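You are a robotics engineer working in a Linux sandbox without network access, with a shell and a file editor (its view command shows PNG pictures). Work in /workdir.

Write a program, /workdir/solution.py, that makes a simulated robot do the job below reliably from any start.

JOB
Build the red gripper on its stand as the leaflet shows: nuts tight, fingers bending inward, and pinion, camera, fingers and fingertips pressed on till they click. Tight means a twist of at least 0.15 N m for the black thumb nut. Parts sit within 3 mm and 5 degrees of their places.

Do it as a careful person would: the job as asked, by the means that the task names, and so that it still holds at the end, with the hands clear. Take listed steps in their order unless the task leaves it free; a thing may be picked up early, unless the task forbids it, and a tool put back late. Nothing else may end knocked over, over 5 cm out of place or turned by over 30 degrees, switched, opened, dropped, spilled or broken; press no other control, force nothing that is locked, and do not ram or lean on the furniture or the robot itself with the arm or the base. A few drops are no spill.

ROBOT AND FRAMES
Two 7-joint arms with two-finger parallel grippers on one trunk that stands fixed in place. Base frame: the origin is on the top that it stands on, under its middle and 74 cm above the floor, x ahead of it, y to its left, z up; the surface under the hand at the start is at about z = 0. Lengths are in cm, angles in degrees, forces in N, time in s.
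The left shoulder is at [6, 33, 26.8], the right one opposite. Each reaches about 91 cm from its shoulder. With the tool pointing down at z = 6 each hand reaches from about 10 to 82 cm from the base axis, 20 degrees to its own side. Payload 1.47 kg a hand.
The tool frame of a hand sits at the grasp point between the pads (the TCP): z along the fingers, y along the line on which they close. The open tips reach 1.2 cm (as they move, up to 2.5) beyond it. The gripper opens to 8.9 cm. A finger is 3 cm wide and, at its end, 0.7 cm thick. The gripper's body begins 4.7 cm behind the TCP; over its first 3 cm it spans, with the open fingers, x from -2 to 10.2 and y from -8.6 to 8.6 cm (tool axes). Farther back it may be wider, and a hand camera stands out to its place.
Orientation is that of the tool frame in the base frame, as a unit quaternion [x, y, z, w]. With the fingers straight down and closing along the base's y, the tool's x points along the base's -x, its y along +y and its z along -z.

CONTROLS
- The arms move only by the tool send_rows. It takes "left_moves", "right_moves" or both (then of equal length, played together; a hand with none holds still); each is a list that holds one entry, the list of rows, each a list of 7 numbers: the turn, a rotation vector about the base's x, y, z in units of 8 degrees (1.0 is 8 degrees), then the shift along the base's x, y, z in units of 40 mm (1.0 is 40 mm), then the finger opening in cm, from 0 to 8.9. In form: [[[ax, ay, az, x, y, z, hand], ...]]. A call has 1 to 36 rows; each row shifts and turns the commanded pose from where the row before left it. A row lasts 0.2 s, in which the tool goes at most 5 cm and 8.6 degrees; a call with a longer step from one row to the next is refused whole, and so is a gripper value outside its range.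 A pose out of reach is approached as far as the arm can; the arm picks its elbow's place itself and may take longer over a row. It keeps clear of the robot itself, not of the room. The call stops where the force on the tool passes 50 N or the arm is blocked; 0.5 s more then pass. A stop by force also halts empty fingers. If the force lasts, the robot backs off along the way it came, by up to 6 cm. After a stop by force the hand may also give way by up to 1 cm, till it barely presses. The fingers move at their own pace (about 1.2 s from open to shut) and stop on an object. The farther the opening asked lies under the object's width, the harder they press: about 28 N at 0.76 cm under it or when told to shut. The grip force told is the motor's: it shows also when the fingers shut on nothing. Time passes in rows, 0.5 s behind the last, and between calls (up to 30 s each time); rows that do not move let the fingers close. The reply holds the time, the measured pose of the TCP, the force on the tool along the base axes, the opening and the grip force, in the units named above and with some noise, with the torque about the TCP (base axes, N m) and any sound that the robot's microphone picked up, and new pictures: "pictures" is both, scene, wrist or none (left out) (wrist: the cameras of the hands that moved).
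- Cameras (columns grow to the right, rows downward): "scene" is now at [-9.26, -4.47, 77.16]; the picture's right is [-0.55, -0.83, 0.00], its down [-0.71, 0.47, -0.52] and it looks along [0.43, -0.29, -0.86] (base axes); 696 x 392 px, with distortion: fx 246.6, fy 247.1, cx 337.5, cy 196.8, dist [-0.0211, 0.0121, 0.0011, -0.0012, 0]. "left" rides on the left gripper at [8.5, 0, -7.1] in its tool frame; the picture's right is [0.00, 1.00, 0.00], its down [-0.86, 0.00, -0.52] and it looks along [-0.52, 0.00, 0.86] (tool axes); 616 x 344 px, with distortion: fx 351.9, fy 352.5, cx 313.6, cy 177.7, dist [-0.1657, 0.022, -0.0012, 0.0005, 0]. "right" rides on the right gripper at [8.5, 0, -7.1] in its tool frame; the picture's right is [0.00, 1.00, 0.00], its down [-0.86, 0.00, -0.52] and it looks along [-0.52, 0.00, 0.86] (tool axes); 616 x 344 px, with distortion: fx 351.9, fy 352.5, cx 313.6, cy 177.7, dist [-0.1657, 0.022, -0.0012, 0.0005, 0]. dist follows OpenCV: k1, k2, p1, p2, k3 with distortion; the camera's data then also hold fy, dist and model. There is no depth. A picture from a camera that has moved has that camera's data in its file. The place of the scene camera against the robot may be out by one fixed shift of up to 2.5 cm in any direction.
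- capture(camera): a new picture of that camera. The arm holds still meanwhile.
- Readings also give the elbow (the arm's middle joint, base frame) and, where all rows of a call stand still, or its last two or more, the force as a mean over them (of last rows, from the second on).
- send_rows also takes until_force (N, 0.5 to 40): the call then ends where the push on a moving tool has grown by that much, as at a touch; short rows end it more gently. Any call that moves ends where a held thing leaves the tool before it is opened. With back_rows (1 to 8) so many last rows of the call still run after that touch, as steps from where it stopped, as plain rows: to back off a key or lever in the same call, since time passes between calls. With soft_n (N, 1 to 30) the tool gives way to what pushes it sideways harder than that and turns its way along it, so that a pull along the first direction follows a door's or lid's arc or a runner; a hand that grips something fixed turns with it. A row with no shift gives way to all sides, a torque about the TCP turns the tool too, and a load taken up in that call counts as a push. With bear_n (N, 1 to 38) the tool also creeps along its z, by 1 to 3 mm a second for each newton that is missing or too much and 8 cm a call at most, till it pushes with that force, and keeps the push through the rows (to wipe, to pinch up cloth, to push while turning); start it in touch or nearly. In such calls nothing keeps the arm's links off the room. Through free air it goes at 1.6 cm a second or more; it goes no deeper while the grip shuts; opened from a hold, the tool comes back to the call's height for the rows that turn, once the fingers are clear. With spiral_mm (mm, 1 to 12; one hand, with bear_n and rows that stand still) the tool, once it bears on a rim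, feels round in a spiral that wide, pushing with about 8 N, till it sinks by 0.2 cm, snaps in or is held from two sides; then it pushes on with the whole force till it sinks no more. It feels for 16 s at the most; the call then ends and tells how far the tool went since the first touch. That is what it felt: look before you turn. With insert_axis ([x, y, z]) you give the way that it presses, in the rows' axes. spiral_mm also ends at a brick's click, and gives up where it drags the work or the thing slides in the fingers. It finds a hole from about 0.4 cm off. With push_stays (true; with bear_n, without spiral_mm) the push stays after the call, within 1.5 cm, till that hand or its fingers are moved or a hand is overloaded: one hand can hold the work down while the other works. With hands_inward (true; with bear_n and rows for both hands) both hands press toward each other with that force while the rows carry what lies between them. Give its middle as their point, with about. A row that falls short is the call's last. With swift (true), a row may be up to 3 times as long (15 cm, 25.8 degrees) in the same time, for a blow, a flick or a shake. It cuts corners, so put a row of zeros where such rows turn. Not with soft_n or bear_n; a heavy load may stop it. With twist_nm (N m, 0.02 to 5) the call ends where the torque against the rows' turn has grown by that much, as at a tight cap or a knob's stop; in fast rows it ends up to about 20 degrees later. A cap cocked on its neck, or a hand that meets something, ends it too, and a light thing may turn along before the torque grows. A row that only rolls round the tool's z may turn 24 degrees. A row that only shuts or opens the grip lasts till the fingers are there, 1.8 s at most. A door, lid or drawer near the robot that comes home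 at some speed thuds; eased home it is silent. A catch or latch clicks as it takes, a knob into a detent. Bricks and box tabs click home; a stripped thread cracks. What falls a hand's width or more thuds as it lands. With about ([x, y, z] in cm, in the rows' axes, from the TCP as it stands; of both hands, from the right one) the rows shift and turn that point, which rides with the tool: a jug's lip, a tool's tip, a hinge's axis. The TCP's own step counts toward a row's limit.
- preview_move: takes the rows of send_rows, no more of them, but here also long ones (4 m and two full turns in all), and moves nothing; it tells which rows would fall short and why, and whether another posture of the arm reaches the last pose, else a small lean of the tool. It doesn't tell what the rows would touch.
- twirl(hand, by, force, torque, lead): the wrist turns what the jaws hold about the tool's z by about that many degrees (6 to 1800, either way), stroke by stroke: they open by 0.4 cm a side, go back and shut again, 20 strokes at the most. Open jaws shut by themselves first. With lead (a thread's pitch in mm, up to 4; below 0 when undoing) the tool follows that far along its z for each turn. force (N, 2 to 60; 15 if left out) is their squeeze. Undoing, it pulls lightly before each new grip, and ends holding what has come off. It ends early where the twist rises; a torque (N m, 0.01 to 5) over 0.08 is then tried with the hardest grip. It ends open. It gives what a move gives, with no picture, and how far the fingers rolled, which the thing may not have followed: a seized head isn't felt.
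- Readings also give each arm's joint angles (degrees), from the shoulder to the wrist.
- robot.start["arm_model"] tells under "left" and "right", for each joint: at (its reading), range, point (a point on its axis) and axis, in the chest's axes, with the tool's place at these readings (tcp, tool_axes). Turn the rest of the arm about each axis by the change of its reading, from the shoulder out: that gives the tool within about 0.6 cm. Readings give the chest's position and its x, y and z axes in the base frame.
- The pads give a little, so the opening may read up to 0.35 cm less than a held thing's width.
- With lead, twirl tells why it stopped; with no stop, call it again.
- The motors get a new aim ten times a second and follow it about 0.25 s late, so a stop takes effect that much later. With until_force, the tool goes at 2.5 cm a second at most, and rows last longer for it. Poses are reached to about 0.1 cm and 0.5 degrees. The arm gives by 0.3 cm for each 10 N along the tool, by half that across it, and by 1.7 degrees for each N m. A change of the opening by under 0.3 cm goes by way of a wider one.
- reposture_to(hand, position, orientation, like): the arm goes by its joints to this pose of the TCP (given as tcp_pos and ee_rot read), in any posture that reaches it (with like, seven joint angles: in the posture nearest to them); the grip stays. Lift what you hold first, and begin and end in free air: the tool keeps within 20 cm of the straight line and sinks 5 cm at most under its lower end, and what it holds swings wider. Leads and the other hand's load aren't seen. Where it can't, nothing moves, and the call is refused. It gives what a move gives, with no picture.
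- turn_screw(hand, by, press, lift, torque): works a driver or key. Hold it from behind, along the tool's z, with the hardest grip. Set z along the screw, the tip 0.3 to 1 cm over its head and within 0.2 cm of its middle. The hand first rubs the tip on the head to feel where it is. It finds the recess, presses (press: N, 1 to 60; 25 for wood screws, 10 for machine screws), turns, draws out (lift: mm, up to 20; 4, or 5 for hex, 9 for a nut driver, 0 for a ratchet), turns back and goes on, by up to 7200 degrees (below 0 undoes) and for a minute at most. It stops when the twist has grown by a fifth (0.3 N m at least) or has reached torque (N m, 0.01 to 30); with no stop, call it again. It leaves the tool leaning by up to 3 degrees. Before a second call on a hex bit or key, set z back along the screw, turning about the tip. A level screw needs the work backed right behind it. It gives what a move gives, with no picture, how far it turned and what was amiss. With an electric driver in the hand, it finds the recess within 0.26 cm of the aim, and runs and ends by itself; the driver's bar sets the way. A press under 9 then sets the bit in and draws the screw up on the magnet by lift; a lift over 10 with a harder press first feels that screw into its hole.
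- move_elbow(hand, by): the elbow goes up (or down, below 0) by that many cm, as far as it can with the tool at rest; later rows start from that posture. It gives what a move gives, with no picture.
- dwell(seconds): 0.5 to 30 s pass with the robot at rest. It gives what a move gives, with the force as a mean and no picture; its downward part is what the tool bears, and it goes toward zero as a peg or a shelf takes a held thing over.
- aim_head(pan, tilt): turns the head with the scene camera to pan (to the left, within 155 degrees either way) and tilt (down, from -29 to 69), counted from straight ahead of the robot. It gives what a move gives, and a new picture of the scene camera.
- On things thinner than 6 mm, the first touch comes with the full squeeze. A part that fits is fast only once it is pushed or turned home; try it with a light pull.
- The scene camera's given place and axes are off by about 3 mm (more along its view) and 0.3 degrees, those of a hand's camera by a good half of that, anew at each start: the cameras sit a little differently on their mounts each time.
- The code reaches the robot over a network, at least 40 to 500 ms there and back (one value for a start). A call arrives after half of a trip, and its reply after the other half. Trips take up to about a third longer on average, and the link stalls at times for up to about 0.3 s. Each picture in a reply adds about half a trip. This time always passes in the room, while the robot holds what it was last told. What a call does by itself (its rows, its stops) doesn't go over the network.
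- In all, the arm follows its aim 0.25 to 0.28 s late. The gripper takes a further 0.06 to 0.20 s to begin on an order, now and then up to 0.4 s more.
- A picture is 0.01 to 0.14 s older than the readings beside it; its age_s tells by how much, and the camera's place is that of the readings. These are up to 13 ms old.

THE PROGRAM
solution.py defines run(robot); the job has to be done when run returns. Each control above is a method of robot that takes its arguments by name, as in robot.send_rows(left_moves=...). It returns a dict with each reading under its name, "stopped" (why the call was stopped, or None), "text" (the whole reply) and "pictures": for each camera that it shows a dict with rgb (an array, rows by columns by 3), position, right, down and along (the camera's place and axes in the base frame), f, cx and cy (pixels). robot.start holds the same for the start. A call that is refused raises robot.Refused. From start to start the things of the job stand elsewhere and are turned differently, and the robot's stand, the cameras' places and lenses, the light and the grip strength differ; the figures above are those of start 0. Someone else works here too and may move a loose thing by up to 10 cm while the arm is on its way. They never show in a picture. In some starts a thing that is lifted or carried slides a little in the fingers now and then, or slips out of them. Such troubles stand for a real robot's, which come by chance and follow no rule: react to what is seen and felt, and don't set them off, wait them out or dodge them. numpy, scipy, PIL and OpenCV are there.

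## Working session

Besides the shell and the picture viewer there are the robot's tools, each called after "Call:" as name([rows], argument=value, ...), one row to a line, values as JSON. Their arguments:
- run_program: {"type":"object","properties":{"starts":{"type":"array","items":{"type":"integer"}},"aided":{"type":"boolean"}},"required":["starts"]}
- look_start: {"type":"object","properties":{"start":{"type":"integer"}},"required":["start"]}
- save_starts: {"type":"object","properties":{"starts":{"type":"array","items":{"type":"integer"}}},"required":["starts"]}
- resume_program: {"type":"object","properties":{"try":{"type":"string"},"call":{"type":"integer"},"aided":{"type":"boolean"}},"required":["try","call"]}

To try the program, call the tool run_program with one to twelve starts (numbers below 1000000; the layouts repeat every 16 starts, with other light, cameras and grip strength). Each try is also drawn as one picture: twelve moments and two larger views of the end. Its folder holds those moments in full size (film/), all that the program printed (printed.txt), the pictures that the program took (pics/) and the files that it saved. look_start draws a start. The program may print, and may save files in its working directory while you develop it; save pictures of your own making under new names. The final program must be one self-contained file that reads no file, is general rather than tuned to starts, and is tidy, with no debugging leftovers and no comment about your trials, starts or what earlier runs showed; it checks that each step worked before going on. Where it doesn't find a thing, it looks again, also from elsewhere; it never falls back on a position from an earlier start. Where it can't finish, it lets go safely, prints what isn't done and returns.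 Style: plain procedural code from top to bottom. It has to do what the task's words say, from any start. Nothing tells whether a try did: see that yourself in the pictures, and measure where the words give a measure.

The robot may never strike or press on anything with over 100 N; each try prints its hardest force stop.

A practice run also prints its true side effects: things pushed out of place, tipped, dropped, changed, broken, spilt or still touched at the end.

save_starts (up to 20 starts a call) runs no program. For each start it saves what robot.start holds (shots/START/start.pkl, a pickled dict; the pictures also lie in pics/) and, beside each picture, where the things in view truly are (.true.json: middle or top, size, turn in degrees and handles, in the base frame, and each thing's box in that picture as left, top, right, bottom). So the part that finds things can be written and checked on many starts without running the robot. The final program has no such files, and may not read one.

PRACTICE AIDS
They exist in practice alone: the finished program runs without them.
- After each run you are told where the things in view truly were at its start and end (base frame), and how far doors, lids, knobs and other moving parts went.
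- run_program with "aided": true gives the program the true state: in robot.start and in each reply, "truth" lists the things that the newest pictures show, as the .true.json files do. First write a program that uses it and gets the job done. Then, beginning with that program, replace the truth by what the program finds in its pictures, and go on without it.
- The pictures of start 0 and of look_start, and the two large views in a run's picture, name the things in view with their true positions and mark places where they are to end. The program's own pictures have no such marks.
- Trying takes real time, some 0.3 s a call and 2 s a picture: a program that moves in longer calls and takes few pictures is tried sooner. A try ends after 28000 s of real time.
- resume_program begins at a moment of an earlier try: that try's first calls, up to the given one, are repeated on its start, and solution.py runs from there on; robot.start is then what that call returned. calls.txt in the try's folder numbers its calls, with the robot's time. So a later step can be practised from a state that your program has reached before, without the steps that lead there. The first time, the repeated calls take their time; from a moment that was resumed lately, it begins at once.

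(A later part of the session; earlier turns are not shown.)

View /workdir/v/a.png

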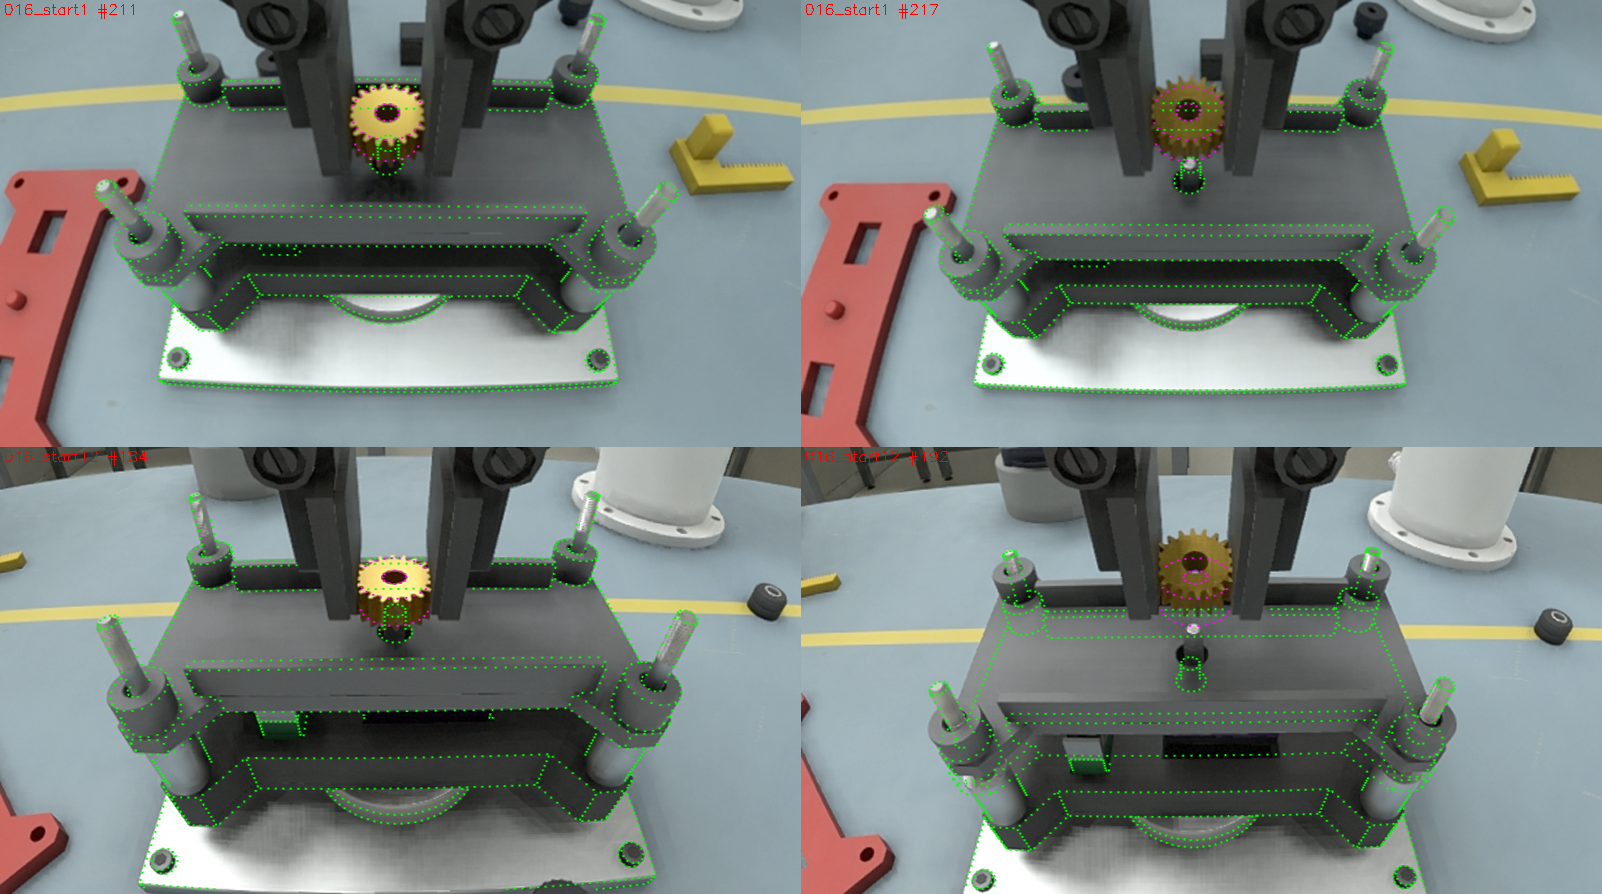

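```bash
cd /workdir && wc -l src/*.py
```

```text
   137 src/10_geom.py
    68 src/20_models.py
   125 src/30_edges.py
   167 src/40_kin.py
    87 src/45_move.py
   141 src/47_travel.py
    96 src/50_bench.py
   398 src/55_find.py
   185 src/60_grasp.py
    69 src/62_search.py
   369 src/65_work.py
    48 src/90_run.py
  1890 total
```

```bash
cd /workdir && cat src/65_work.py src/90_run.py
```

```text
# ---------------------------------------------------------------- measuring against the stand

def built_blockers(w, skip=None):
    return [(SHAPES[thing["kind"]]["planes"], thing["pose"]) for thing in w.things if thing.get("built") and thing is not skip]


def shift_built(w, drift):
    """Moves the stand's known place, and all that is on it, to where this arm's camera has it."""
    for thing in [thing for thing in w.things if thing.get("built")]:
        thing["pose"] = drift @ thing["pose"]
        add_thing(w, thing)


def stack_top(w):
    return max(solid["high"][2] for thing in w.things if thing.get("built") for solid in thing["obstacles"])


def calibrate(w, hand):
    """Finds how the hand's camera really sits, from pictures of the stand with the wrist rolled."""
    grips = [dict(pose=w.stand["pose"] @ frame(0, 0, stack_top(w) + 7, yaw) @ DOWN, width=WIDE, cost=0) for yaw in range(0, 360, 30)]
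    options, views = stances(w, hand, grips, rise=0, slack=0), []
    set_grip(w, hand, WIDE)
    for roll in (-100, 0, 100) if joints(w, hand)[6] < 0 else (100, 0, -100):
        stance = min(options, key=lambda stance: abs(stance["angles"][6] - roll) + 10 * stance["cost"], default=None)
        if stance and travel(w, hand, stance["pose"], stance["angles"]):
            views.append(look(w, hand))
    place = lambda n, k: inverse(views[k]["told"] @ nudge(n[:3], n[3:6])) @ w.stand["pose"] @ frame(n[6], n[7], 0, n[8])
    numbers, support = fit([(view, STAND, built_blockers(w, w.stand)) for view in views], place, np.zeros(9),
                           [0.1] * 3 + [0.1] * 3 + [0.5, 0.5, 0.5], (12, 8, 5, 3, 2, 1.5, 1.5))
    log("calibrate", hand, len(views), numbers, support, w.stand["pose"][:3, 3])
    if len(views) > 1 and support > 0.4:
        w.correction[hand] = nudge(numbers[:3], numbers[3:6])
        w.calibrated.add(hand)
        shift_built(w, w.stand["pose"] @ frame(numbers[6], numbers[7], 0, numbers[8]) @ inverse(w.stand["pose"]))


def sight_stand(w, view):
    """Takes the stand's place from this view; False if the view doesn't bear it out."""
    blockers, pose = built_blockers(w, w.stand), w.stand["pose"]
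    if w.held:
        blockers.append((SHAPES[w.held["kind"]]["planes"], view["tool"] @ w.held["in_hand"]))
    level = frame(*pose[:2, 3], 0, yaw_of(pose))
    placed = lambda n: level @ nudge(n[:3], n[3:])
    numbers, support = fit([(view, STAND, blockers)], lambda n, k: inverse(view["pose"]) @ placed(n), np.zeros(6),
                           [0.2, 0.2, 0.02, 0.02, 0.02, 0.2], (6, 4, 2, 1.5, 1.5))
    log("  stand", placed(numbers)[:3, 3], numbers, support)
    if support > 0.35:
        shift_built(w, placed(numbers) @ inverse(pose))
    return support > 0.35


def sight_built(w, view, thing, spread):
    """Fits a part on the stand, with this much play along and about its own axes; returns the numbers and their support."""
    blockers, pose = built_blockers(w, thing), thing["pose"]
    if w.held:
        blockers.append((SHAPES[w.held["kind"]]["planes"], view["tool"] @ w.held["in_hand"]))
    numbers, support = fit([(view, SHAPES[thing["kind"]], blockers)], lambda n, k: inverse(view["pose"]) @ pose @ frame(*n),
                           np.zeros(4), spread, (5, 3, 2, 1.5, 1.5))
    log("  built", thing["kind"], numbers, support)
    return numbers, support


def sight_load(w, view, spread, reaches=(5, 3, 2, 1.5, 1.5)):
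    """Fits the held part; spread tells how far it may have moved along and about the base's axes as the hand has them."""
    pose = view["tool"] @ w.held["in_hand"]
    pivot = frame(*carry(pose, w.held["point"]), np.degrees(np.arctan2(-view["tool"][0, 1], view["tool"][1, 1])))
    placed = lambda n: pivot @ nudge(n[:3], n[3:]) @ inverse(pivot) @ pose
    numbers, support = fit([(view, SHAPES[w.held["kind"]], built_blockers(w))], lambda n, k: inverse(view["pose"]) @ placed(n),
                           np.zeros(6), spread, reaches)
    log("  load", w.held["kind"], numbers, support)
    return inverse(view["tool"]) @ placed(numbers), numbers, support


# ---------------------------------------------------------------- picking up and setting down

def holding(w):
    """Whether a part is still between the fingers; where one has slipped out, notes the place."""
    if w.held and opening_of(w, w.held["hand"]) < w.held["opening"] - 0.4:
        log("LOST", w.held["kind"], tool(w, w.held["hand"])[:3, 3])
        w.hints += [(w.held["kind"], place * [1, 1, 0]) for place in (w.held["origin"], tool(w, w.held["hand"])[:3, 3])]
        w.tipped.add(w.held["kind"])
        w.held = None
    return w.held is not None


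def open_for(w, stance):
    opening = min(WIDE, stance["width"] + stance["slack"] + 2 * np.clip(stance["room"] - 0.25, 0, 0.6))
    if not -0.4 < w.grip[stance["hand"]] - opening < 0.1:
        set_grip(w, stance["hand"], opening)


def hover(w, stance):
    hand = stance["hand"]
    use_arm(w, hand)
    if hand not in w.calibrated:
        calibrate(w, hand)
    if not step_clear(w, hand, stance["width"] + 2):
        step_out(w, hand)
    open_for(w, stance)
    return travel(w, hand, stance["top"], stance["top_angles"])


def descend(w, stance, bias, beyond=0.0):
    """Down along the stance's way in, till it is there or touches something."""
    hand, top = stance["hand"], bias @ stance["top"]
    if norm(w.aim[hand][:3, 3] - top[:3, 3]) > 0.7 or norm(turn_between(w.aim[hand], top)) > 4:
        glide(w, hand, top)
    distances = [*np.linspace(stance["rise"], 0.9, int(min(stance["rise"] * 2, 26)))[1:], 0.5, 0.25, 0.08, 0]
    distances += list(np.arange(-0.1, -beyond, -0.1))
    return play(w, hand, [bias @ backed(stance["pose"], distance, stance["slant"]) for distance in distances], until_force=5)


def withdraw(w, stance):
    """Back along the stance's way in, from where the hand is."""
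    hand = stance["hand"]
    left = max(1.0, norm(stance["top"][:3, 3] - w.aim[hand][:3, 3]))
    play(w, hand, [backed(w.aim[hand], share * left, stance["slant"]) for share in eased(left, 1.6)])


def grasp(w, thing, stance, view):
    """From above the part: goes down, grips it and lifts it. False if it isn't in the hand then."""
    hand, width, kind = stance["hand"], stance["width"], thing["kind"]
    open_for(w, stance)
    blocked = descend(w, stance, nudge(tool(w, hand)[:3, 3] - view["tool"][:3, 3]))["stopped"]
    blocked = blocked or norm(tool(w, hand)[:3, 3] - w.aim[hand][:3, 3]) > 0.5
    log("  down", bool(blocked), tool(w, hand)[:3, 3] - stance["pose"][:3, 3])
    if not blocked:
        opening = w.grip[hand]
        set_grip(w, hand, max(0, width - 1.5))
        log("  grip", opening_of(w, hand), w.read[hand + "_grasp_force"], w.read[hand + "_wrist_force"])
        if -0.45 < opening_of(w, hand) - width < 0.3:
            view = look(w, hand)
            moved, point = view["tool"] @ inverse(stance["pose"]), carry(thing["pose"], stance["point"])
            gripped = frame(*carry(moved, point)[:2], 0, yaw_of(moved)) @ frame(*-point[:2]) @ thing["pose"]
            w.held = dict(kind=kind, hand=hand, width=width, opening=opening_of(w, hand), point=stance["point"], origin=point,
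                          in_hand=inverse(view["tool"]) @ gripped)
            w.held["in_hand"] = sight_load(w, view, [0.3, 0.1, 1e-4, 1e-4, 1e-4, 1e-4 if kind in ROUND else 2], (7, 4, 3, 2, 1.5, 1.5))[0]
            forget(w, thing)
        else:
            set_grip(w, hand, opening)
    if not w.held:
        w.shunned.append((hand, stance["top_angles"]))
    withdraw(w, stance)
    return holding(w)


def let_go(w, stance):
    hand = stance["hand"]
    set_grip(w, hand, w.held["opening"] + np.clip(0.45 + 2 * (stance["room"] - 0.1), 0.55, 1.1))
    w.held = None
    withdraw(w, stance)


def free_spots(w, hand):
    """Places on the bench with much room around them that are handy for this arm."""
    cells = GRID[::4, ::4].reshape(-1, 3)
    room = cv2.distanceTransform(np.uint8(w.ground < 0), cv2.DIST_L2, 5)[::4, ::4].ravel() / 2 + 2
    for height in (0.5, 9):
        room = np.minimum(room, gaps(np.c_[cells + [0, 0, height], np.zeros(len(cells))][:, None], surroundings(w), 11.0))
    far = {side: norm(cells[:, :2] - SHOULDERS[side]) for side in OTHER}
    score = (room - 0.05 * norm(cells - w.stand["pose"][:3, 3]) - 0.3 * np.maximum(0, np.abs(far[hand] - 42) - 14)
             - 0.05 * np.maximum(0, far[OTHER[hand]] - 60) - 99 * ~on_bench(w, cells, 8))
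    for _ in range(6):
        spot = cells[score.argmax()]
        if room[score.argmax()] > 0.5 * np.ptp(SHAPES[w.held["kind"]]["corners"], axis=0).max() + 1.5:
            yield spot, score.max()
        score[norm(cells - spot) < 8] = -999


def set_down(w, step):
    """Puts the held part on the bench, as upright as may be, where it is easy to take again."""
    hand, kind, in_hand = w.held["hand"], w.held["kind"], w.held["in_hand"]
    way = setting(kind, in_hand, w.held["width"])
    if way is None:
        return False
    rest, grip = way
    places = [(frame(*spot[:2], 0, yaw) @ frame(*-middle_of(kind, rest)[:2]), score)
              for spot, score in free_spots(w, hand) for yaw in range(0, 360, 30)]
    options = stances(w, hand, [dict(pose=place @ grip, width=w.held["width"], cost=-score / 2, part=place @ rest)
                                for place, score in places], slant=True)[:16:2]
    for stance in options:
        again = plan_pick(w, step, dict(kind=kind, pose=stance["part"]))
        stance["total"] = stance["cost"] + (again["total"] if again else 99)
        if again and (again["direct"] or again["tilt"] < tilt_of(rest) - 30):
            stance["total"] -= 20
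            break
    for stance in sorted(options, key=lambda stance: stance.get("total", 99))[:4]:
        log("set down", kind, stance["part"][:3, 3], tilt_of(rest), stance["angles"], stance["cost"], stance.get("total"))
        if holding(w) and travel(w, hand, stance["top"], stance["top_angles"]):
            descend(w, stance, np.eye(4), 0.45)
            if holding(w):
                let_go(w, stance)
                add_thing(w, dict(kind=kind, pose=stance["part"], score=1.3, scores={kind: 1.3}, merit=0.9, sharpness=0))
                return True
    return False


def fetch(w, step):
    """Finds a part for this step and takes it in a grip with which it can be put in."""
    kind = step["kind"]
    for attempt in range(20):
        if not candidates(w, kind) and not look_for(w, kind):
            return False
        thing = candidates(w, kind)[0]
        stance = plan_pick(w, step, thing)
        if stance is None:
            log("no pick", kind, thing["pose"][:2, 3])
            thing.update(score=thing["score"] - 0.3, merit=0)
            w.hints.append((kind, thing["pose"][:3, 3]))
            continue
        log("fetch", kind, stance["hand"], thing["pose"][:2, 3], tilt_of(thing["pose"]), thing["score"], stance["key"], stance["angles"], stance["direct"], stance["total"], stance["room"])
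        if not hover(w, stance):
            continue
        view = look(w, stance["hand"])
        seen = [part for part in notice(w, view) if part["kind"] == kind
                and norm(middle_of(kind, part["pose"]) - middle_of(kind, thing["pose"])) < 1.5]
        log("  seen", [(t["pose"][:2, 3], t["agreement"], t["support"], t["marks"]) for t in seen])
        if not seen:
            thing.update(score=thing["score"] - 0.3, merit=thing["merit"] - 0.3)
            w.hints.append((kind, thing["pose"][:3, 3]))
            w.shunned.append((stance["hand"], stance["top_angles"]))
            continue
        exact = plan_pick(w, step, seen[0], stance)
        if exact and exact["total"] < stance["total"] + 4 and np.abs(exact["top_angles"] - joints(w, stance["hand"])).max() < 35:
            if grasp(w, seen[0], exact, view) and (exact["direct"] or not set_down(w, step)) and holding(w):
                return True
    return False


# ---------------------------------------------------------------- putting in

def seat_for(w, step, pose):
    """The tool's pose when the held part is in its place, with the part turned as little as may be from this pose."""
    goal = goal_of(step)
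    period = 1e-6 if step["kind"] in ROUND else 180 if step["kind"] in TWO_WAY else 360
    turn = yaw_of(pose) - yaw_of(goal)
    return goal @ frame(yaw=turn - wrap(turn, period)) @ inverse(w.held["in_hand"])


def bring(w, step):
    """Carries the held part to above its place; returns the stance, or None."""
    hand, kind = w.held["hand"], step["kind"]
    yaws = range(0, 360, 15 if kind in ROUND else 180 if kind in TWO_WAY else 360)
    grips = [dict(pose=goal_of(step) @ frame(z=0.15, yaw=yaw) @ inverse(w.held["in_hand"]), width=w.held["width"]) for yaw in yaws]
    for grip in grips:
        eye = (grip["pose"] @ MOUNT)[:2, 3]
        grip["cost"] = -(w.stand["pose"][:2, 3] - grip["pose"][:2, 3]) @ (grip["pose"][:2, 3] - eye) / 150
    rise = stack_top(w) + 2.5 - goal_of(step)[2, 3]
    for stance in (stances(w, hand, grips, rise=rise, slack=0.7) or stances(w, hand, grips, rise=rise, slack=0.3))[:4]:
        log("bring", stance["top"][:3, 3], stance["angles"], stance["cost"], stance["room"])
        if travel(w, hand, stance["top"], stance["top_angles"]):
            return stance
        if not holding(w):
            return None
    for costs in step["costs"].values():
        costs.update({key: cost + 8 for key, cost in costs.items() if key[0] == hand})
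    return None


def settle_at(w, hand, pose, tries):
    """Brings the held part as exactly as may be to where it is with the tool at this pose, a short way off."""
    reach = 0.8 * np.abs(SHAPES[w.held["kind"]]["corners"][:, :2]).max()
    for _ in range(tries):
        now = tool(w, hand)
        miss, turn = now[:3, 3] - pose[:3, 3], np.radians(turn_between(now, pose))
        if norm(miss[:2]) + reach * abs(turn[2]) * (w.held["kind"] not in ROUND) < 0.05 and abs(miss[2]) < 0.25 and norm(turn) < 0.015:
            break
        goal = nudge(pose[:3, 3], np.degrees(turn)) @ nudge(-w.aim[hand][:3, 3]) @ w.aim[hand]
        if not jump(w, hand, goal, postures(w, hand, goal, seed=joints(w, hand))[0][0]):
            glide(w, hand, goal)
    log("  settled", tool(w, hand)[:3, 3] - pose[:3, 3], turn_between(pose, tool(w, hand)))


def line_up(w, step, height, first):
    """Measures the stand and the held part in one picture, and sets the part this high over its place."""
    hand, base = w.held["hand"], step["base"]
    view = look(w, hand)
    sight_stand(w, view)
    if base is not w.stand and first:
        numbers, support = sight_built(w, view, base, [0.08, 0.04, 1e-4, 0.3])
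        if support > 0.45:
            base["pose"] = base["pose"] @ frame(*numbers)
    in_hand, numbers, support = sight_load(w, view, [0.3, 1e-3, 1e-3, 1e-3, 1e-3, 1e-3], (9, 6, 4, 3, 2, 1.5, 1.5))
    if abs(numbers[0]) > 0.1:
        log("SLID")
    seat = seat_for(w, step, view["tool"] @ w.held["in_hand"]) @ inverse(view["tool"]) @ tool(w, hand)
    log("  off", seat[:3, 3] - tool(w, hand)[:3, 3], turn_between(tool(w, hand), seat))
    settle_at(w, hand, raised(seat, height), 1 if first else 2)
    return seat


def sink(w, step, seat, lowest, force):
    """Straight down, slowly where the part meets the rim and the bottom, unless the push grows by force first."""
    hand = w.held["hand"]
    heights = [w.aim[hand][2, 3] - seat[2, 3]]
    while heights[-1] > lowest and len(heights) < 36:
        heights.append(heights[-1] - (0.4 if 0.9 < heights[-1] < step["depth"] - 0.3 else 0.1))
    if heights[1:]:
        play(w, hand, [raised(w.aim[hand], height - heights[0]) for height in heights[1:]], until_force=force)
    log("  sink", force, tool(w, hand)[:3, 3] - seat[:3, 3], w.read[hand + "_wrist_force"], bool(w.read["stopped"]), w.heard)
    return tool(w, hand)[2, 3] - seat[2, 3]


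def screw_on(w, hand):
    """Turns the nut till it is tight."""
    for _ in range(2):
        reply = order(w, "twirl", hand=hand, by=1800, force=15, torque=0.22, lead=0.8)
        log("  twirl", tool(w, hand)[:3, 3], extra(reply))
        w.aim[hand], w.grip[hand] = tool(w, hand), opening_of(w, hand)
        if reply["stopped"]:
            return True
    return False


def insert(w, step):
    """Lines the held part up and pushes it home. False if it has slipped out or won't go in."""
    hand, depth, kind = w.held["hand"], step["depth"], step["kind"]
    allowed = 0.8 if kind == "nut" else 0.25
    for attempt in range(3):
        for first in (True, False):
            if not holding(w):
                return False
            seat = line_up(w, step, depth + 0.3, first)
        w.heard = ""
        left = sink(w, step, seat, -0.4, 4)
        if holding(w) and left > max(allowed, 0.5 * depth * (kind in CLICKING)) and "snap" not in w.heard:
            reply = play(w, hand, [w.aim[hand]] * 2, bear_n=10, spiral_mm=3, insert_axis=[0, 0, -1])
            left = tool(w, hand)[2, 3] - seat[2, 3]
            log("  spiral", tool(w, hand)[:3, 3] - seat[:3, 3], extra(reply)[0])
        for force in (12, 28):
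            if kind in CLICKING and "snap" not in w.heard and holding(w):
                left = sink(w, step, seat, -1.2, force)
        if not holding(w):
            return False
        if "snap" in w.heard if kind in CLICKING else left < allowed:
            return screw_on(w, hand) or True if kind == "nut" else True
        glide(w, hand, raised(w.aim[hand], depth + 2.5 - left), 1.0)
    return False


def seated(w, step, hand):
    """Whether a picture shows the part in its place; notes exactly where it is."""
    view = look(w, hand)
    step.update(pose=goal_of(step), built=True)
    add_thing(w, step)
    sight_stand(w, view)
    numbers, support = sight_built(w, view, step, [0.1, 0.1, 1e-4, 1e-4 if step["kind"] in ROUND else 1])
    sight_built(w, view, step, [0.003, 0.003, 0.3, 1e-4])
    if support > 0.4:
        step["pose"] = step["pose"] @ frame(*numbers)
    return True


def mount(w, step):
    for attempt in range(6):
        if not fetch(w, step):
            return False
        stance = bring(w, step)
        if stance and insert(w, step):
            let_go(w, stance)
            if seated(w, step, stance["hand"]):
                return True
        elif holding(w) and not set_down(w, step) and holding(w):
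            return False
        elif stance and tool(w, stance["hand"])[2, 3] < stance["top"][2, 3] - 1 and norm((tool(w, stance["hand"]) - stance["top"])[:2, 3]) < 2:
            withdraw(w, stance)
    return False


# ---------------------------------------------------------------- the job

def new_world(robot):
    w = SimpleNamespace(robot=robot, read=dict(robot.start), arm_model=robot.start["arm_model"],
                        chest=np.array(robot.start["chest position"]), fixed=[obstacle(solid) for solid in trunk_solids()],
                        things=[], clutter=[], ground=np.zeros(GRID.shape[:2], np.int8), stripe=np.inf, stand=None,
                        held=None, busy=None, rest={}, calibrated=set(), correction={hand: np.eye(4) for hand in OTHER},
                        grip={hand: WIDE for hand in OTHER}, heard="", hints=[], tipped=set(), shunned=[])
    w.aim = {hand: tool(w, hand) for hand in OTHER}
    return w


def look_over_bench(w):
    find_bench(w)
    cells = bench_cells(w)
    w.clutter = [obstacle(box(-300, 300, w.bounds[1, 1] - 38, 400, 0, 27), w.bench)]
    views = list(sweep(w, 33, cells[carry(inverse(w.bench), cells)[:, 1] < w.bounds[1, 1] - 12]))
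    learn_bench(w, views)
    find_leaflets(w, views)
    pose = find_stand(w, views)
    if pose is None:
        return False
    w.stand = add_thing(w, dict(kind="stand", pose=pose, built=True))
    for view in views:
        notice(w, view)
    return True


def build(w, steps):
    for number, step in enumerate(steps):
        if not step.get("built"):
            checkpoint(w, steps, number)
            w.hints, w.shunned = [hint for hint in w.hints if hint[0] != steps[number - 1]["kind"] or hint[0] == step["kind"]], []
            if not mount(w, step):
                print("Not done: the", step["kind"], "and the steps after it.")
                return


def run(robot):
    w = new_world(robot)
    if not look_over_bench(w):
        print("Not done: the gripper's stand wasn't found.")
        return
    build(w, leaflet_steps(w.stand))
    if not w.held:
        park(w, w.busy)
```

```bash
cd /workdir && cat src/10_geom.py src/20_models.py src/30_edges.py
```

```text
from itertools import product
from types import SimpleNamespace

import cv2
import numpy as np
from scipy.sparse.csgraph import dijkstra
from scipy.spatial import ConvexHull
from scipy.spatial.transform import Rotation


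# ---------------------------------------------------------------- frames (4 x 4 matrices; cm and degrees)

def frame(x=0.0, y=0.0, z=0.0, yaw=0.0):
    c, s = np.cos(np.radians(yaw)), np.sin(np.radians(yaw))
    return np.array([[c, -s, 0, x], [s, c, 0, y], [0, 0, 1, z], [0, 0, 0, 1.0]])


def nudge(shift=(0, 0, 0), turn=(0, 0, 0)):
    pose = np.eye(4)
    pose[:3, :3] = cv2.Rodrigues(np.radians(np.array(turn, float)))[0]
    pose[:3, 3] = shift
    return pose


def inverse(pose):
    back = np.eye(4)
    back[:3, :3] = pose[:3, :3].T
    back[:3, 3] = -pose[:3, 3] @ pose[:3, :3]
    return back


def carry(pose, points):
    return np.asarray(points, float) @ pose[:3, :3].T + pose[:3, 3]


def turn_between(start, end):
    return Rotation.from_matrix(end[:3, :3] @ start[:3, :3].T).as_rotvec(degrees=True)


def yaw_of(pose):
    return np.degrees(np.arctan2(pose[1, 0], pose[0, 0]))


def wrap(angle, period=360.0):
    return (angle + period / 2) % period - period / 2


def norm(vector):
    return np.linalg.norm(vector, axis=-1)


# ---------------------------------------------------------------- shapes made of convex solids

def rectangle(x0, x1, y0, y1):
    return np.array([[x0, y0], [x1, y0], [x1, y1], [x0, y1]], float)


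def circle(radius, x=0.0, y=0.0, corners=28):
    angle = np.arange(corners) * 2 * np.pi / corners
    return np.c_[x + radius * np.cos(angle), y + radius * np.sin(angle)]


def loop(outline, z):
    return np.c_[outline, np.full(len(outline), z)]


def prism(outline, z0, z1, top=None):
    return np.array([loop(outline, z0), loop(outline if top is None else top, z1)])


def box(x0, x1, y0, y1, z0, z1):
    return prism(rectangle(x0, x1, y0, y1), z0, z1)


def faces(solid):
    planes = ConvexHull(solid.reshape(-1, 3)).equations
    return planes[np.unique(planes.round(4) + 0.0, axis=0, return_index=True)[1]]


def depth_in(planes, points):
    """How far each point lies outside the nearest solid (below 0: inside)."""
    return np.min([(points @ p[:, :3].T + p[:, 3]).max(-1) for p in planes], axis=0)


def shape(solids, marks=(), spacing=0.15):
    """Solids, with sample points along their creases, along drawn marks and down their round sides."""
    planes = [faces(solid) for solid in solids]
    lines = []
    for low, high in solids:
        for ring in (low, high):
            lines += [(a, b, 0, None) for a, b in zip(ring, np.roll(ring, -1, 0))]
        sides = np.cross(np.roll(low, -1, 0) - low, high - low)
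        for k in range(len(low)):
            lines.append((low[k], high[k], 0, None) if len(low) < 12 else (low[k], high[k], 2, sides[[k - 1, k]]))
    for ring in marks:
        lines += [(a, b, 1, None) for a, b in zip(ring, np.roll(ring, -1, 0))]
    points, ways, sorts, flanks, lengths = [], [], [], [], []
    for a, b, sort, flank in lines:
        count = max(1, int(round(norm(b - a) / spacing)))
        for k in range(count):
            points.append(a + (b - a) * (k + 0.5) / count)
            ways.append((b - a) / norm(b - a))
            sorts.append(sort)
            flanks.append(np.zeros((2, 3)) if flank is None else flank)
            lengths.append(norm(b - a) / count / spacing)
    points, ways, sorts, flanks, lengths = map(np.array, (points, ways, sorts, flanks, lengths))
    across = np.cross(ways, [0.31, 0.43, 0.85])
    across /= norm(across)[:, None]
    angle = np.arange(16)[:, None, None] * np.pi / 8
    probes = points + 0.02 * (np.cos(angle) * across + np.sin(angle) * np.cross(ways, across))
    buried = (depth_in(planes, probes) < 0).sum(0)
    keep = np.where(sorts == 0, (buried != 8) & (buried < 15), buried < 12)
    return dict(solids=solids, planes=planes, points=points[keep], ways=ways[keep], round=sorts[keep] == 2,
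                flanks=flanks[keep], weights=np.minimum(lengths[keep], 1.0),
                corners=np.vstack([solid.reshape(-1, 3) for solid in solids]))


def hidden(planes, points, eye, margin=-0.012):
    """Which points a solid hides from the eye."""
    blocked = np.zeros(len(points), bool)
    for p in planes:
        near = points @ p[:, :3].T + p[:, 3] - margin
        far = p[:, :3] @ eye + p[:, 3] - margin
        share = near / np.where(np.abs(near - far) < 1e-9, 1e-9, near - far)
        enter = np.where(near > 0, np.where(far > 0, 2.0, share), 0.0).max(1)
        leave = np.where((near <= 0) & (far > 0), share, 1.0).min(1)
        blocked |= enter < leave
    return blocked


def seen_edges(model, eye):
    sight = eye - model["points"]
    facing = np.einsum("nkj,nj->nk", model["flanks"], sight) > 0
    index = np.flatnonzero(~model["round"] | (facing[:, 0] != facing[:, 1]))
    return index[~hidden(model["planes"], model["points"][index], eye)]


# ---------------------------------------------------------------- the kit, measured in cm

STUDS = [(-6.2, 3.1), (6.2, 3.1), (-6.2, -3.1), (6.2, -3.1)]
HOUSING_TOP, DECK_BOTTOM, DECK_FLOOR, COVER_BOTTOM, COVER_TOP, STUD_TOP = 3.77, 5.97, 6.57, 7.57, 8.37, 9.55


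def eared_plate(z0, z1):
    ear = np.array([[4.6, -2.5], [5.7, -3.9], [6.6, -3.9], [7, -3.5], [7, 3.5], [6.6, 3.9], [5.7, 3.9], [4.6, 2.5]])
    return [box(-4.65, 4.65, -2.5, 2.5, z0, z1), prism(ear, z0, z1), prism(-ear, z0, z1)]


def ring(radius, z):
    return loop(circle(radius, corners=12), z)


def tube(radius, height, bore):
    return shape([prism(circle(radius), 0, height)], [loop(circle(bore, corners=12), z) for z in (0, height)])


STAND = shape(
    [box(-8.45, 8.45, -5.47, 5.47, 0, 0.72), prism(circle(3.13), 0.72, 1.37)] + eared_plate(2.0, HOUSING_TOP)
    + [prism(circle(0.24, x, y, 12), HOUSING_TOP, STUD_TOP) for x, y in STUDS]
    + [prism(circle(0.39, x, y, 12), 0.72, 1.04) for x in (-7.7, 7.7) for y in (-4.7, 4.7)],
    [loop(rectangle(-3.07, 1.07, -1.17, 1.17), HOUSING_TOP), loop(rectangle(2.93, 4.27, -1.77, 1.77), HOUSING_TOP)],
    0.25)
LEAFLET = shape([prism(rectangle(-21.3, 21.3, 0, 19), 0, 27, rectangle(-21.3, 21.3, 14.5, 14.8))], spacing=1.0)
SHAPES = {
    "driver": shape([box(-0.58, 0.58, -1.68, 1.68, 0, 3.16)],
                    [loop(rectangle(-0.58, 0.58, -1.68, 1.68), z) for z in (0.47, 2.23)]),
    "servo": shape([box(-1.98, 1.98, -1.08, 1.08, 0, 3.36), prism(circle(0.3, 1, 0, 12), 3.36, 5.0)],
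                   [loop(rectangle(-1.98, 1.98, -1.08, 1.08), z) for z in (0.66, 2.56)]),
    "sleeve": tube(0.69, 2.19, 0.33),
    "deck": shape(eared_plate(0, 0.6) + [prism(circle(0.73, x, y, 20), 0.6, 1.58) for x, y in STUDS]
                  + [prism(side * rectangle(-5.2, 5.2, 2.17, 2.5), 0.6, 1.56) for side in (1, -1)],
                  [loop(circle(0.3, x, y, 12), z) for x, y in STUDS for z in (0, 1.58)]
                  + [loop(circle(0.49, corners=16), z) for z in (0, 0.6)], 0.25),
    "pinion": tube(0.96, 0.86, 0.32),
    "slider": shape([box(-1.0, 0.9, -2.1, 0.8, 0, 0.86), box(0.85, 5.5, -2.1, -0.96, 0, 0.86),
                     box(-0.59, 0.59, -0.59, 0.59, 0.86, 3.02)]),
    "cover": shape(eared_plate(0, 0.79) + [prism(circle(0.39, corners=16), 0.79, 1.43)],
                   [loop(circle(0.31, x, y, 12), z) for x, y in STUDS for z in (0, 0.79)]
                   + [loop(side * rectangle(2.35, 4.65, -0.7, 0.7), z) for side in (1, -1) for z in (0, 0.79)], 0.25),
    "nut": shape([prism(circle(0.56), 0, 0.81), prism(circle(1.0), 0.81, 1.96)],
                 [loop(circle(0.33, corners=12), z) for z in (0, 1.96)]),
    "camera": shape([prism(circle(1.07), 0, 1.32), prism(circle(1.07), 1.32, 1.53, circle(0.93))],
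                    [loop(circle(0.57, corners=20), 1.53), loop(circle(0.38, corners=12), 1.53)]),
    "finger": shape([box(-1.08, 1.08, -1.08, 1.08, 0, 1.77),
                     prism(rectangle(-1.08, 0.96, -1.08, 1.08), 1.77, 4.37, rectangle(0.54, 1.67, -0.85, 0.85)),
                     box(0.72, 1.5, -0.68, 0.68, 4.37, 5.7)]),
    "fingertip": shape([box(-0.74, 0.74, -1.03, 1.03, 0, 1.98)]),
    "brass nut": shape([prism(circle(0.55), 0, 0.7), prism(circle(0.97), 0.7, 1.7)], [ring(0.3, 1.7)]),
    "stand": STAND,
}
SHAPES["driver"]["weights"][SHAPES["driver"]["points"][:, 2] > 2.4] *= 0.3
COUNTS = {"driver": 1, "servo": 1, "sleeve": 4, "deck": 1, "pinion": 1, "slider": 2, "cover": 1, "nut": 4, "camera": 1,
          "finger": 2, "fingertip": 2}
ROUND = ("sleeve", "pinion", "nut", "camera", "brass nut")
TWO_WAY = ("driver", "deck", "cover", "fingertip")
REVERSIBLE = ("sleeve", "pinion")
CLICKING = ("pinion", "camera", "finger", "fingertip")
TINTS = {"driver": ("green", "grey"), "servo": ("purple", "dark"), "sleeve": ("grey",), "deck": ("grey",),
         "pinion": ("yellow",), "slider": ("yellow",), "cover": ("red",), "nut": ("dark",), "camera": ("grey",),
         "finger": ("red",), "fingertip": ("dark",), "brass nut": ("yellow",)}
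# Two rings on a part's top, and the bounds of how much brighter the first is than the second.
CONTRASTS = {"nut": [(ring(0.62, 1.96), ring(0.08, 1.96), 0.12, 9), (ring(0.55, 1.96), ring(0.8, 1.96), -0.25, 0.25)],
             "camera": [(ring(0.47, 1.53), ring(0.85, 1.53), 0.55, 9), (ring(0.98, 1.45), ring(0.85, 1.53), -9, 0.08)],
             "sleeve": [(ring(0.5, 2.19), ring(0.08, 2.19), 0.2, 9), (ring(0.5, 2.19), ring(0.95, 2.19), -0.25, 0.9)],
             "fingertip": [(ring(0.5, 1.98), ring(0.08, 1.98), -0.1, 0.1)]}
# ---------------------------------------------------------------- pictures and the fitting of shapes to their edges

def pixels(view, local):
    """Where points, given in the camera's own frame, fall in its picture."""
    depth = np.maximum(local[..., 2], 0.5)
    x, y = np.clip(local[..., 0] / depth, -1.7, 1.7), np.clip(local[..., 1] / depth, -1.7, 1.7)
    k1, k2, p1, p2, k3 = view["dist"]
    r2 = x * x + y * y
    gain = 1 + r2 * (k1 + r2 * (k2 + r2 * k3))
    u = x * gain + 2 * p1 * x * y + p2 * (r2 + 2 * x * x)
    v = y * gain + p1 * (r2 + 2 * y * y) + 2 * p2 * x * y
    return np.stack([u, v], -1) * view["focal"] + view["centre"]


def project(view, points):
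    return pixels(view, carry(inverse(view["pose"]), points))


def on_level(view, spots, z):
    """The points at height z that these pixels show."""
    lens = np.array([[view["focal"][0], 0, view["centre"][0]], [0, view["focal"][1], view["centre"][1]], [0, 0, 1]])
    flat = cv2.undistortPointsIter(np.array(spots, float).reshape(-1, 1, 2), lens, view["dist"], None, None,
                                   (cv2.TERM_CRITERIA_COUNT, 12, 0))[:, 0]
    rays = np.c_[flat, np.ones(len(flat))] @ view["pose"][:3, :3].T
    eye = view["pose"][:3, 3]
    return eye + rays * ((z - eye[2]) / np.minimum(rays[:, 2], -0.05))[:, None]


def sample(image, spots):
    spots = np.asarray(spots, np.float32)
    flat = spots.reshape(-1, spots.shape[-2], 2)
    values = cv2.remap(image, flat[..., 0], flat[..., 1], cv2.INTER_LINEAR, borderMode=cv2.BORDER_REPLICATE)
    return values.reshape(spots.shape[:-1] + image.shape[2:])


def in_picture(view, spots, border=3):
    height, width = view["rgb"].shape[:2]
    return (spots >= border).all(-1) & (spots <= [width - 1 - border, height - 1 - border]).all(-1)


def make_view(picture, correction):
    pose = np.eye(4)
    pose[:3, :3] = Rotation.from_matrix(np.array([picture["right"], picture["down"], picture["along"]]).T).as_matrix()
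    pose[:3, 3] = picture["position"]
    rgb = np.array(picture["rgb"], np.uint8)
    tone = cv2.GaussianBlur(np.sqrt(rgb.astype(np.float32) + 10), (0, 0), 0.6)
    return dict(rgb=rgb, tone=tone, told=pose, pose=pose @ correction, dist=np.array(picture["dist"], float),
                focal=np.array([picture["f"], picture.get("fy", picture["f"])]),
                centre=np.array([picture["cx"], picture["cy"]]), blockers=[])


def edge_points(view, model, local, blockers=()):
    """The model's edge samples that the camera can see when the model lies at local in the camera's frame."""
    index = seen_edges(model, inverse(local)[:3, 3])
    points = carry(local, model["points"][index])
    keep = in_picture(view, pixels(view, points)) & (points[:, 2] > 3)
    for planes, pose in list(view["blockers"]) + [(p, inverse(view["pose"]) @ w) for p, w in blockers]:
        back = inverse(pose)
        keep &= ~hidden(planes, carry(back, points), back[:3, 3], 0.06)
    return index[keep]


def match_edges(view, model, local, index, reach):
    """For each edge sample: its pixel, its normal, the offset to the picture's edge and that edge's clearness."""
    spots = pixels(view, carry(local, model["points"][index]))
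    along = pixels(view, carry(local, model["points"][index] + 0.02 * model["ways"][index])) - spots
    along /= np.maximum(norm(along), 1e-6)[:, None]
    normal = np.c_[-along[:, 1], along[:, 0]]
    steps = np.arange(-2 * np.ceil(reach) - 2, 2 * np.ceil(reach) + 3) / 2
    line = spots[:, None] + steps[:, None] * normal[:, None]
    profile = sum(sample(view["tone"], line + side * along[:, None]) for side in (-1, 0, 1)) / 3
    slope = norm(profile[:, 2:] - profile[:, :-2])
    before, middle, after = slope[:, :-2], slope[:, 1:-1], slope[:, 2:]
    offsets = steps[2:-2] + 0.25 * (before - after) / np.minimum(before - 2 * middle + after, -1e-6)
    clear = middle ** 2 / (middle ** 2 + 0.3 ** 2) * ((middle >= before) & (middle > after))
    best = (clear * middle ** 0.3 * np.exp(-0.5 * (steps[2:-2] / (0.6 * reach)) ** 2)).argmax(1)
    rows = np.arange(len(index))
    return spots, normal, np.clip(offsets[rows, best], -reach - 1, reach + 1), clear[rows, best]


def fit(scenes, place, guess, spread, reaches=(5, 3, 2, 1.5, 1.5)):
    """Adjusts the numbers in guess until the edges of the models lie on those in the pictures.

    scenes lists (view, model, blockers); place(numbers, k) gives the model's pose in the k-th camera's frame.
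    Returns the numbers and the share of the model's edges that the pictures bear out."""
    numbers, spread = np.array(guess, float), np.array(spread, float)
    support, shown = 0.0, {}
    for stage, reach in enumerate(reaches):
        blocks, misses, weights, lengths = [], [], [], []
        for k, (view, model, blockers) in enumerate(scenes):
            local = place(numbers, k)
            if stage % 2 == 0:
                shown[k] = edge_points(view, model, local, blockers)
            index = shown[k]
            if len(index) < 4:
                continue
            spots, normal, offset, clear = match_edges(view, model, local, index, reach)
            moved = [pixels(view, carry(place(numbers + 1e-3 * unit, k), model["points"][index]))
                     for unit in np.eye(len(numbers))]
            blocks.append(np.einsum("pnj,nj->np", np.array(moved) - spots, normal) * 1e3)
            misses.append(offset)
            weights.append(clear * model["weights"][index])
            lengths.append(model["weights"][index])
        if not blocks:
            return numbers, 0.0
        slopes, misses, weights = np.vstack(blocks), np.concatenate(misses), np.concatenate(weights)
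        step = np.zeros(len(numbers))
        for scale in (reach, 0.5 * reach, 0.35 * reach):
            trust = weights / (1 + ((misses - slopes @ step) / scale) ** 2) ** 2
            step = np.linalg.solve(slopes.T @ (slopes * trust[:, None]) + np.diag(spread ** -2),
                                   slopes.T @ (misses * trust) + (guess - numbers) / spread ** 2)
        numbers += step
        support = (weights * np.exp(-0.5 * ((misses - slopes @ step) / 0.7) ** 2)).sum() / np.concatenate(lengths).sum()
    return numbers, support


def fit_standing(views, model, pose, blockers=(), spread=(1, 1, 20), reaches=(5, 3, 2, 1.5, 1.5)):
    """Fits the place and yaw of a thing that stands level."""
    backs = [inverse(view["pose"]) for view in views]
    moved = lambda n: frame(*(pose[:2, 3] + n[:2]), 0, n[2]) @ frame(*-pose[:2, 3]) @ pose
    numbers, support = fit([(view, model, blockers) for view in views], lambda n, k: backs[k] @ moved(n),
                           np.zeros(3), spread, reaches)
    return moved(numbers), support
```

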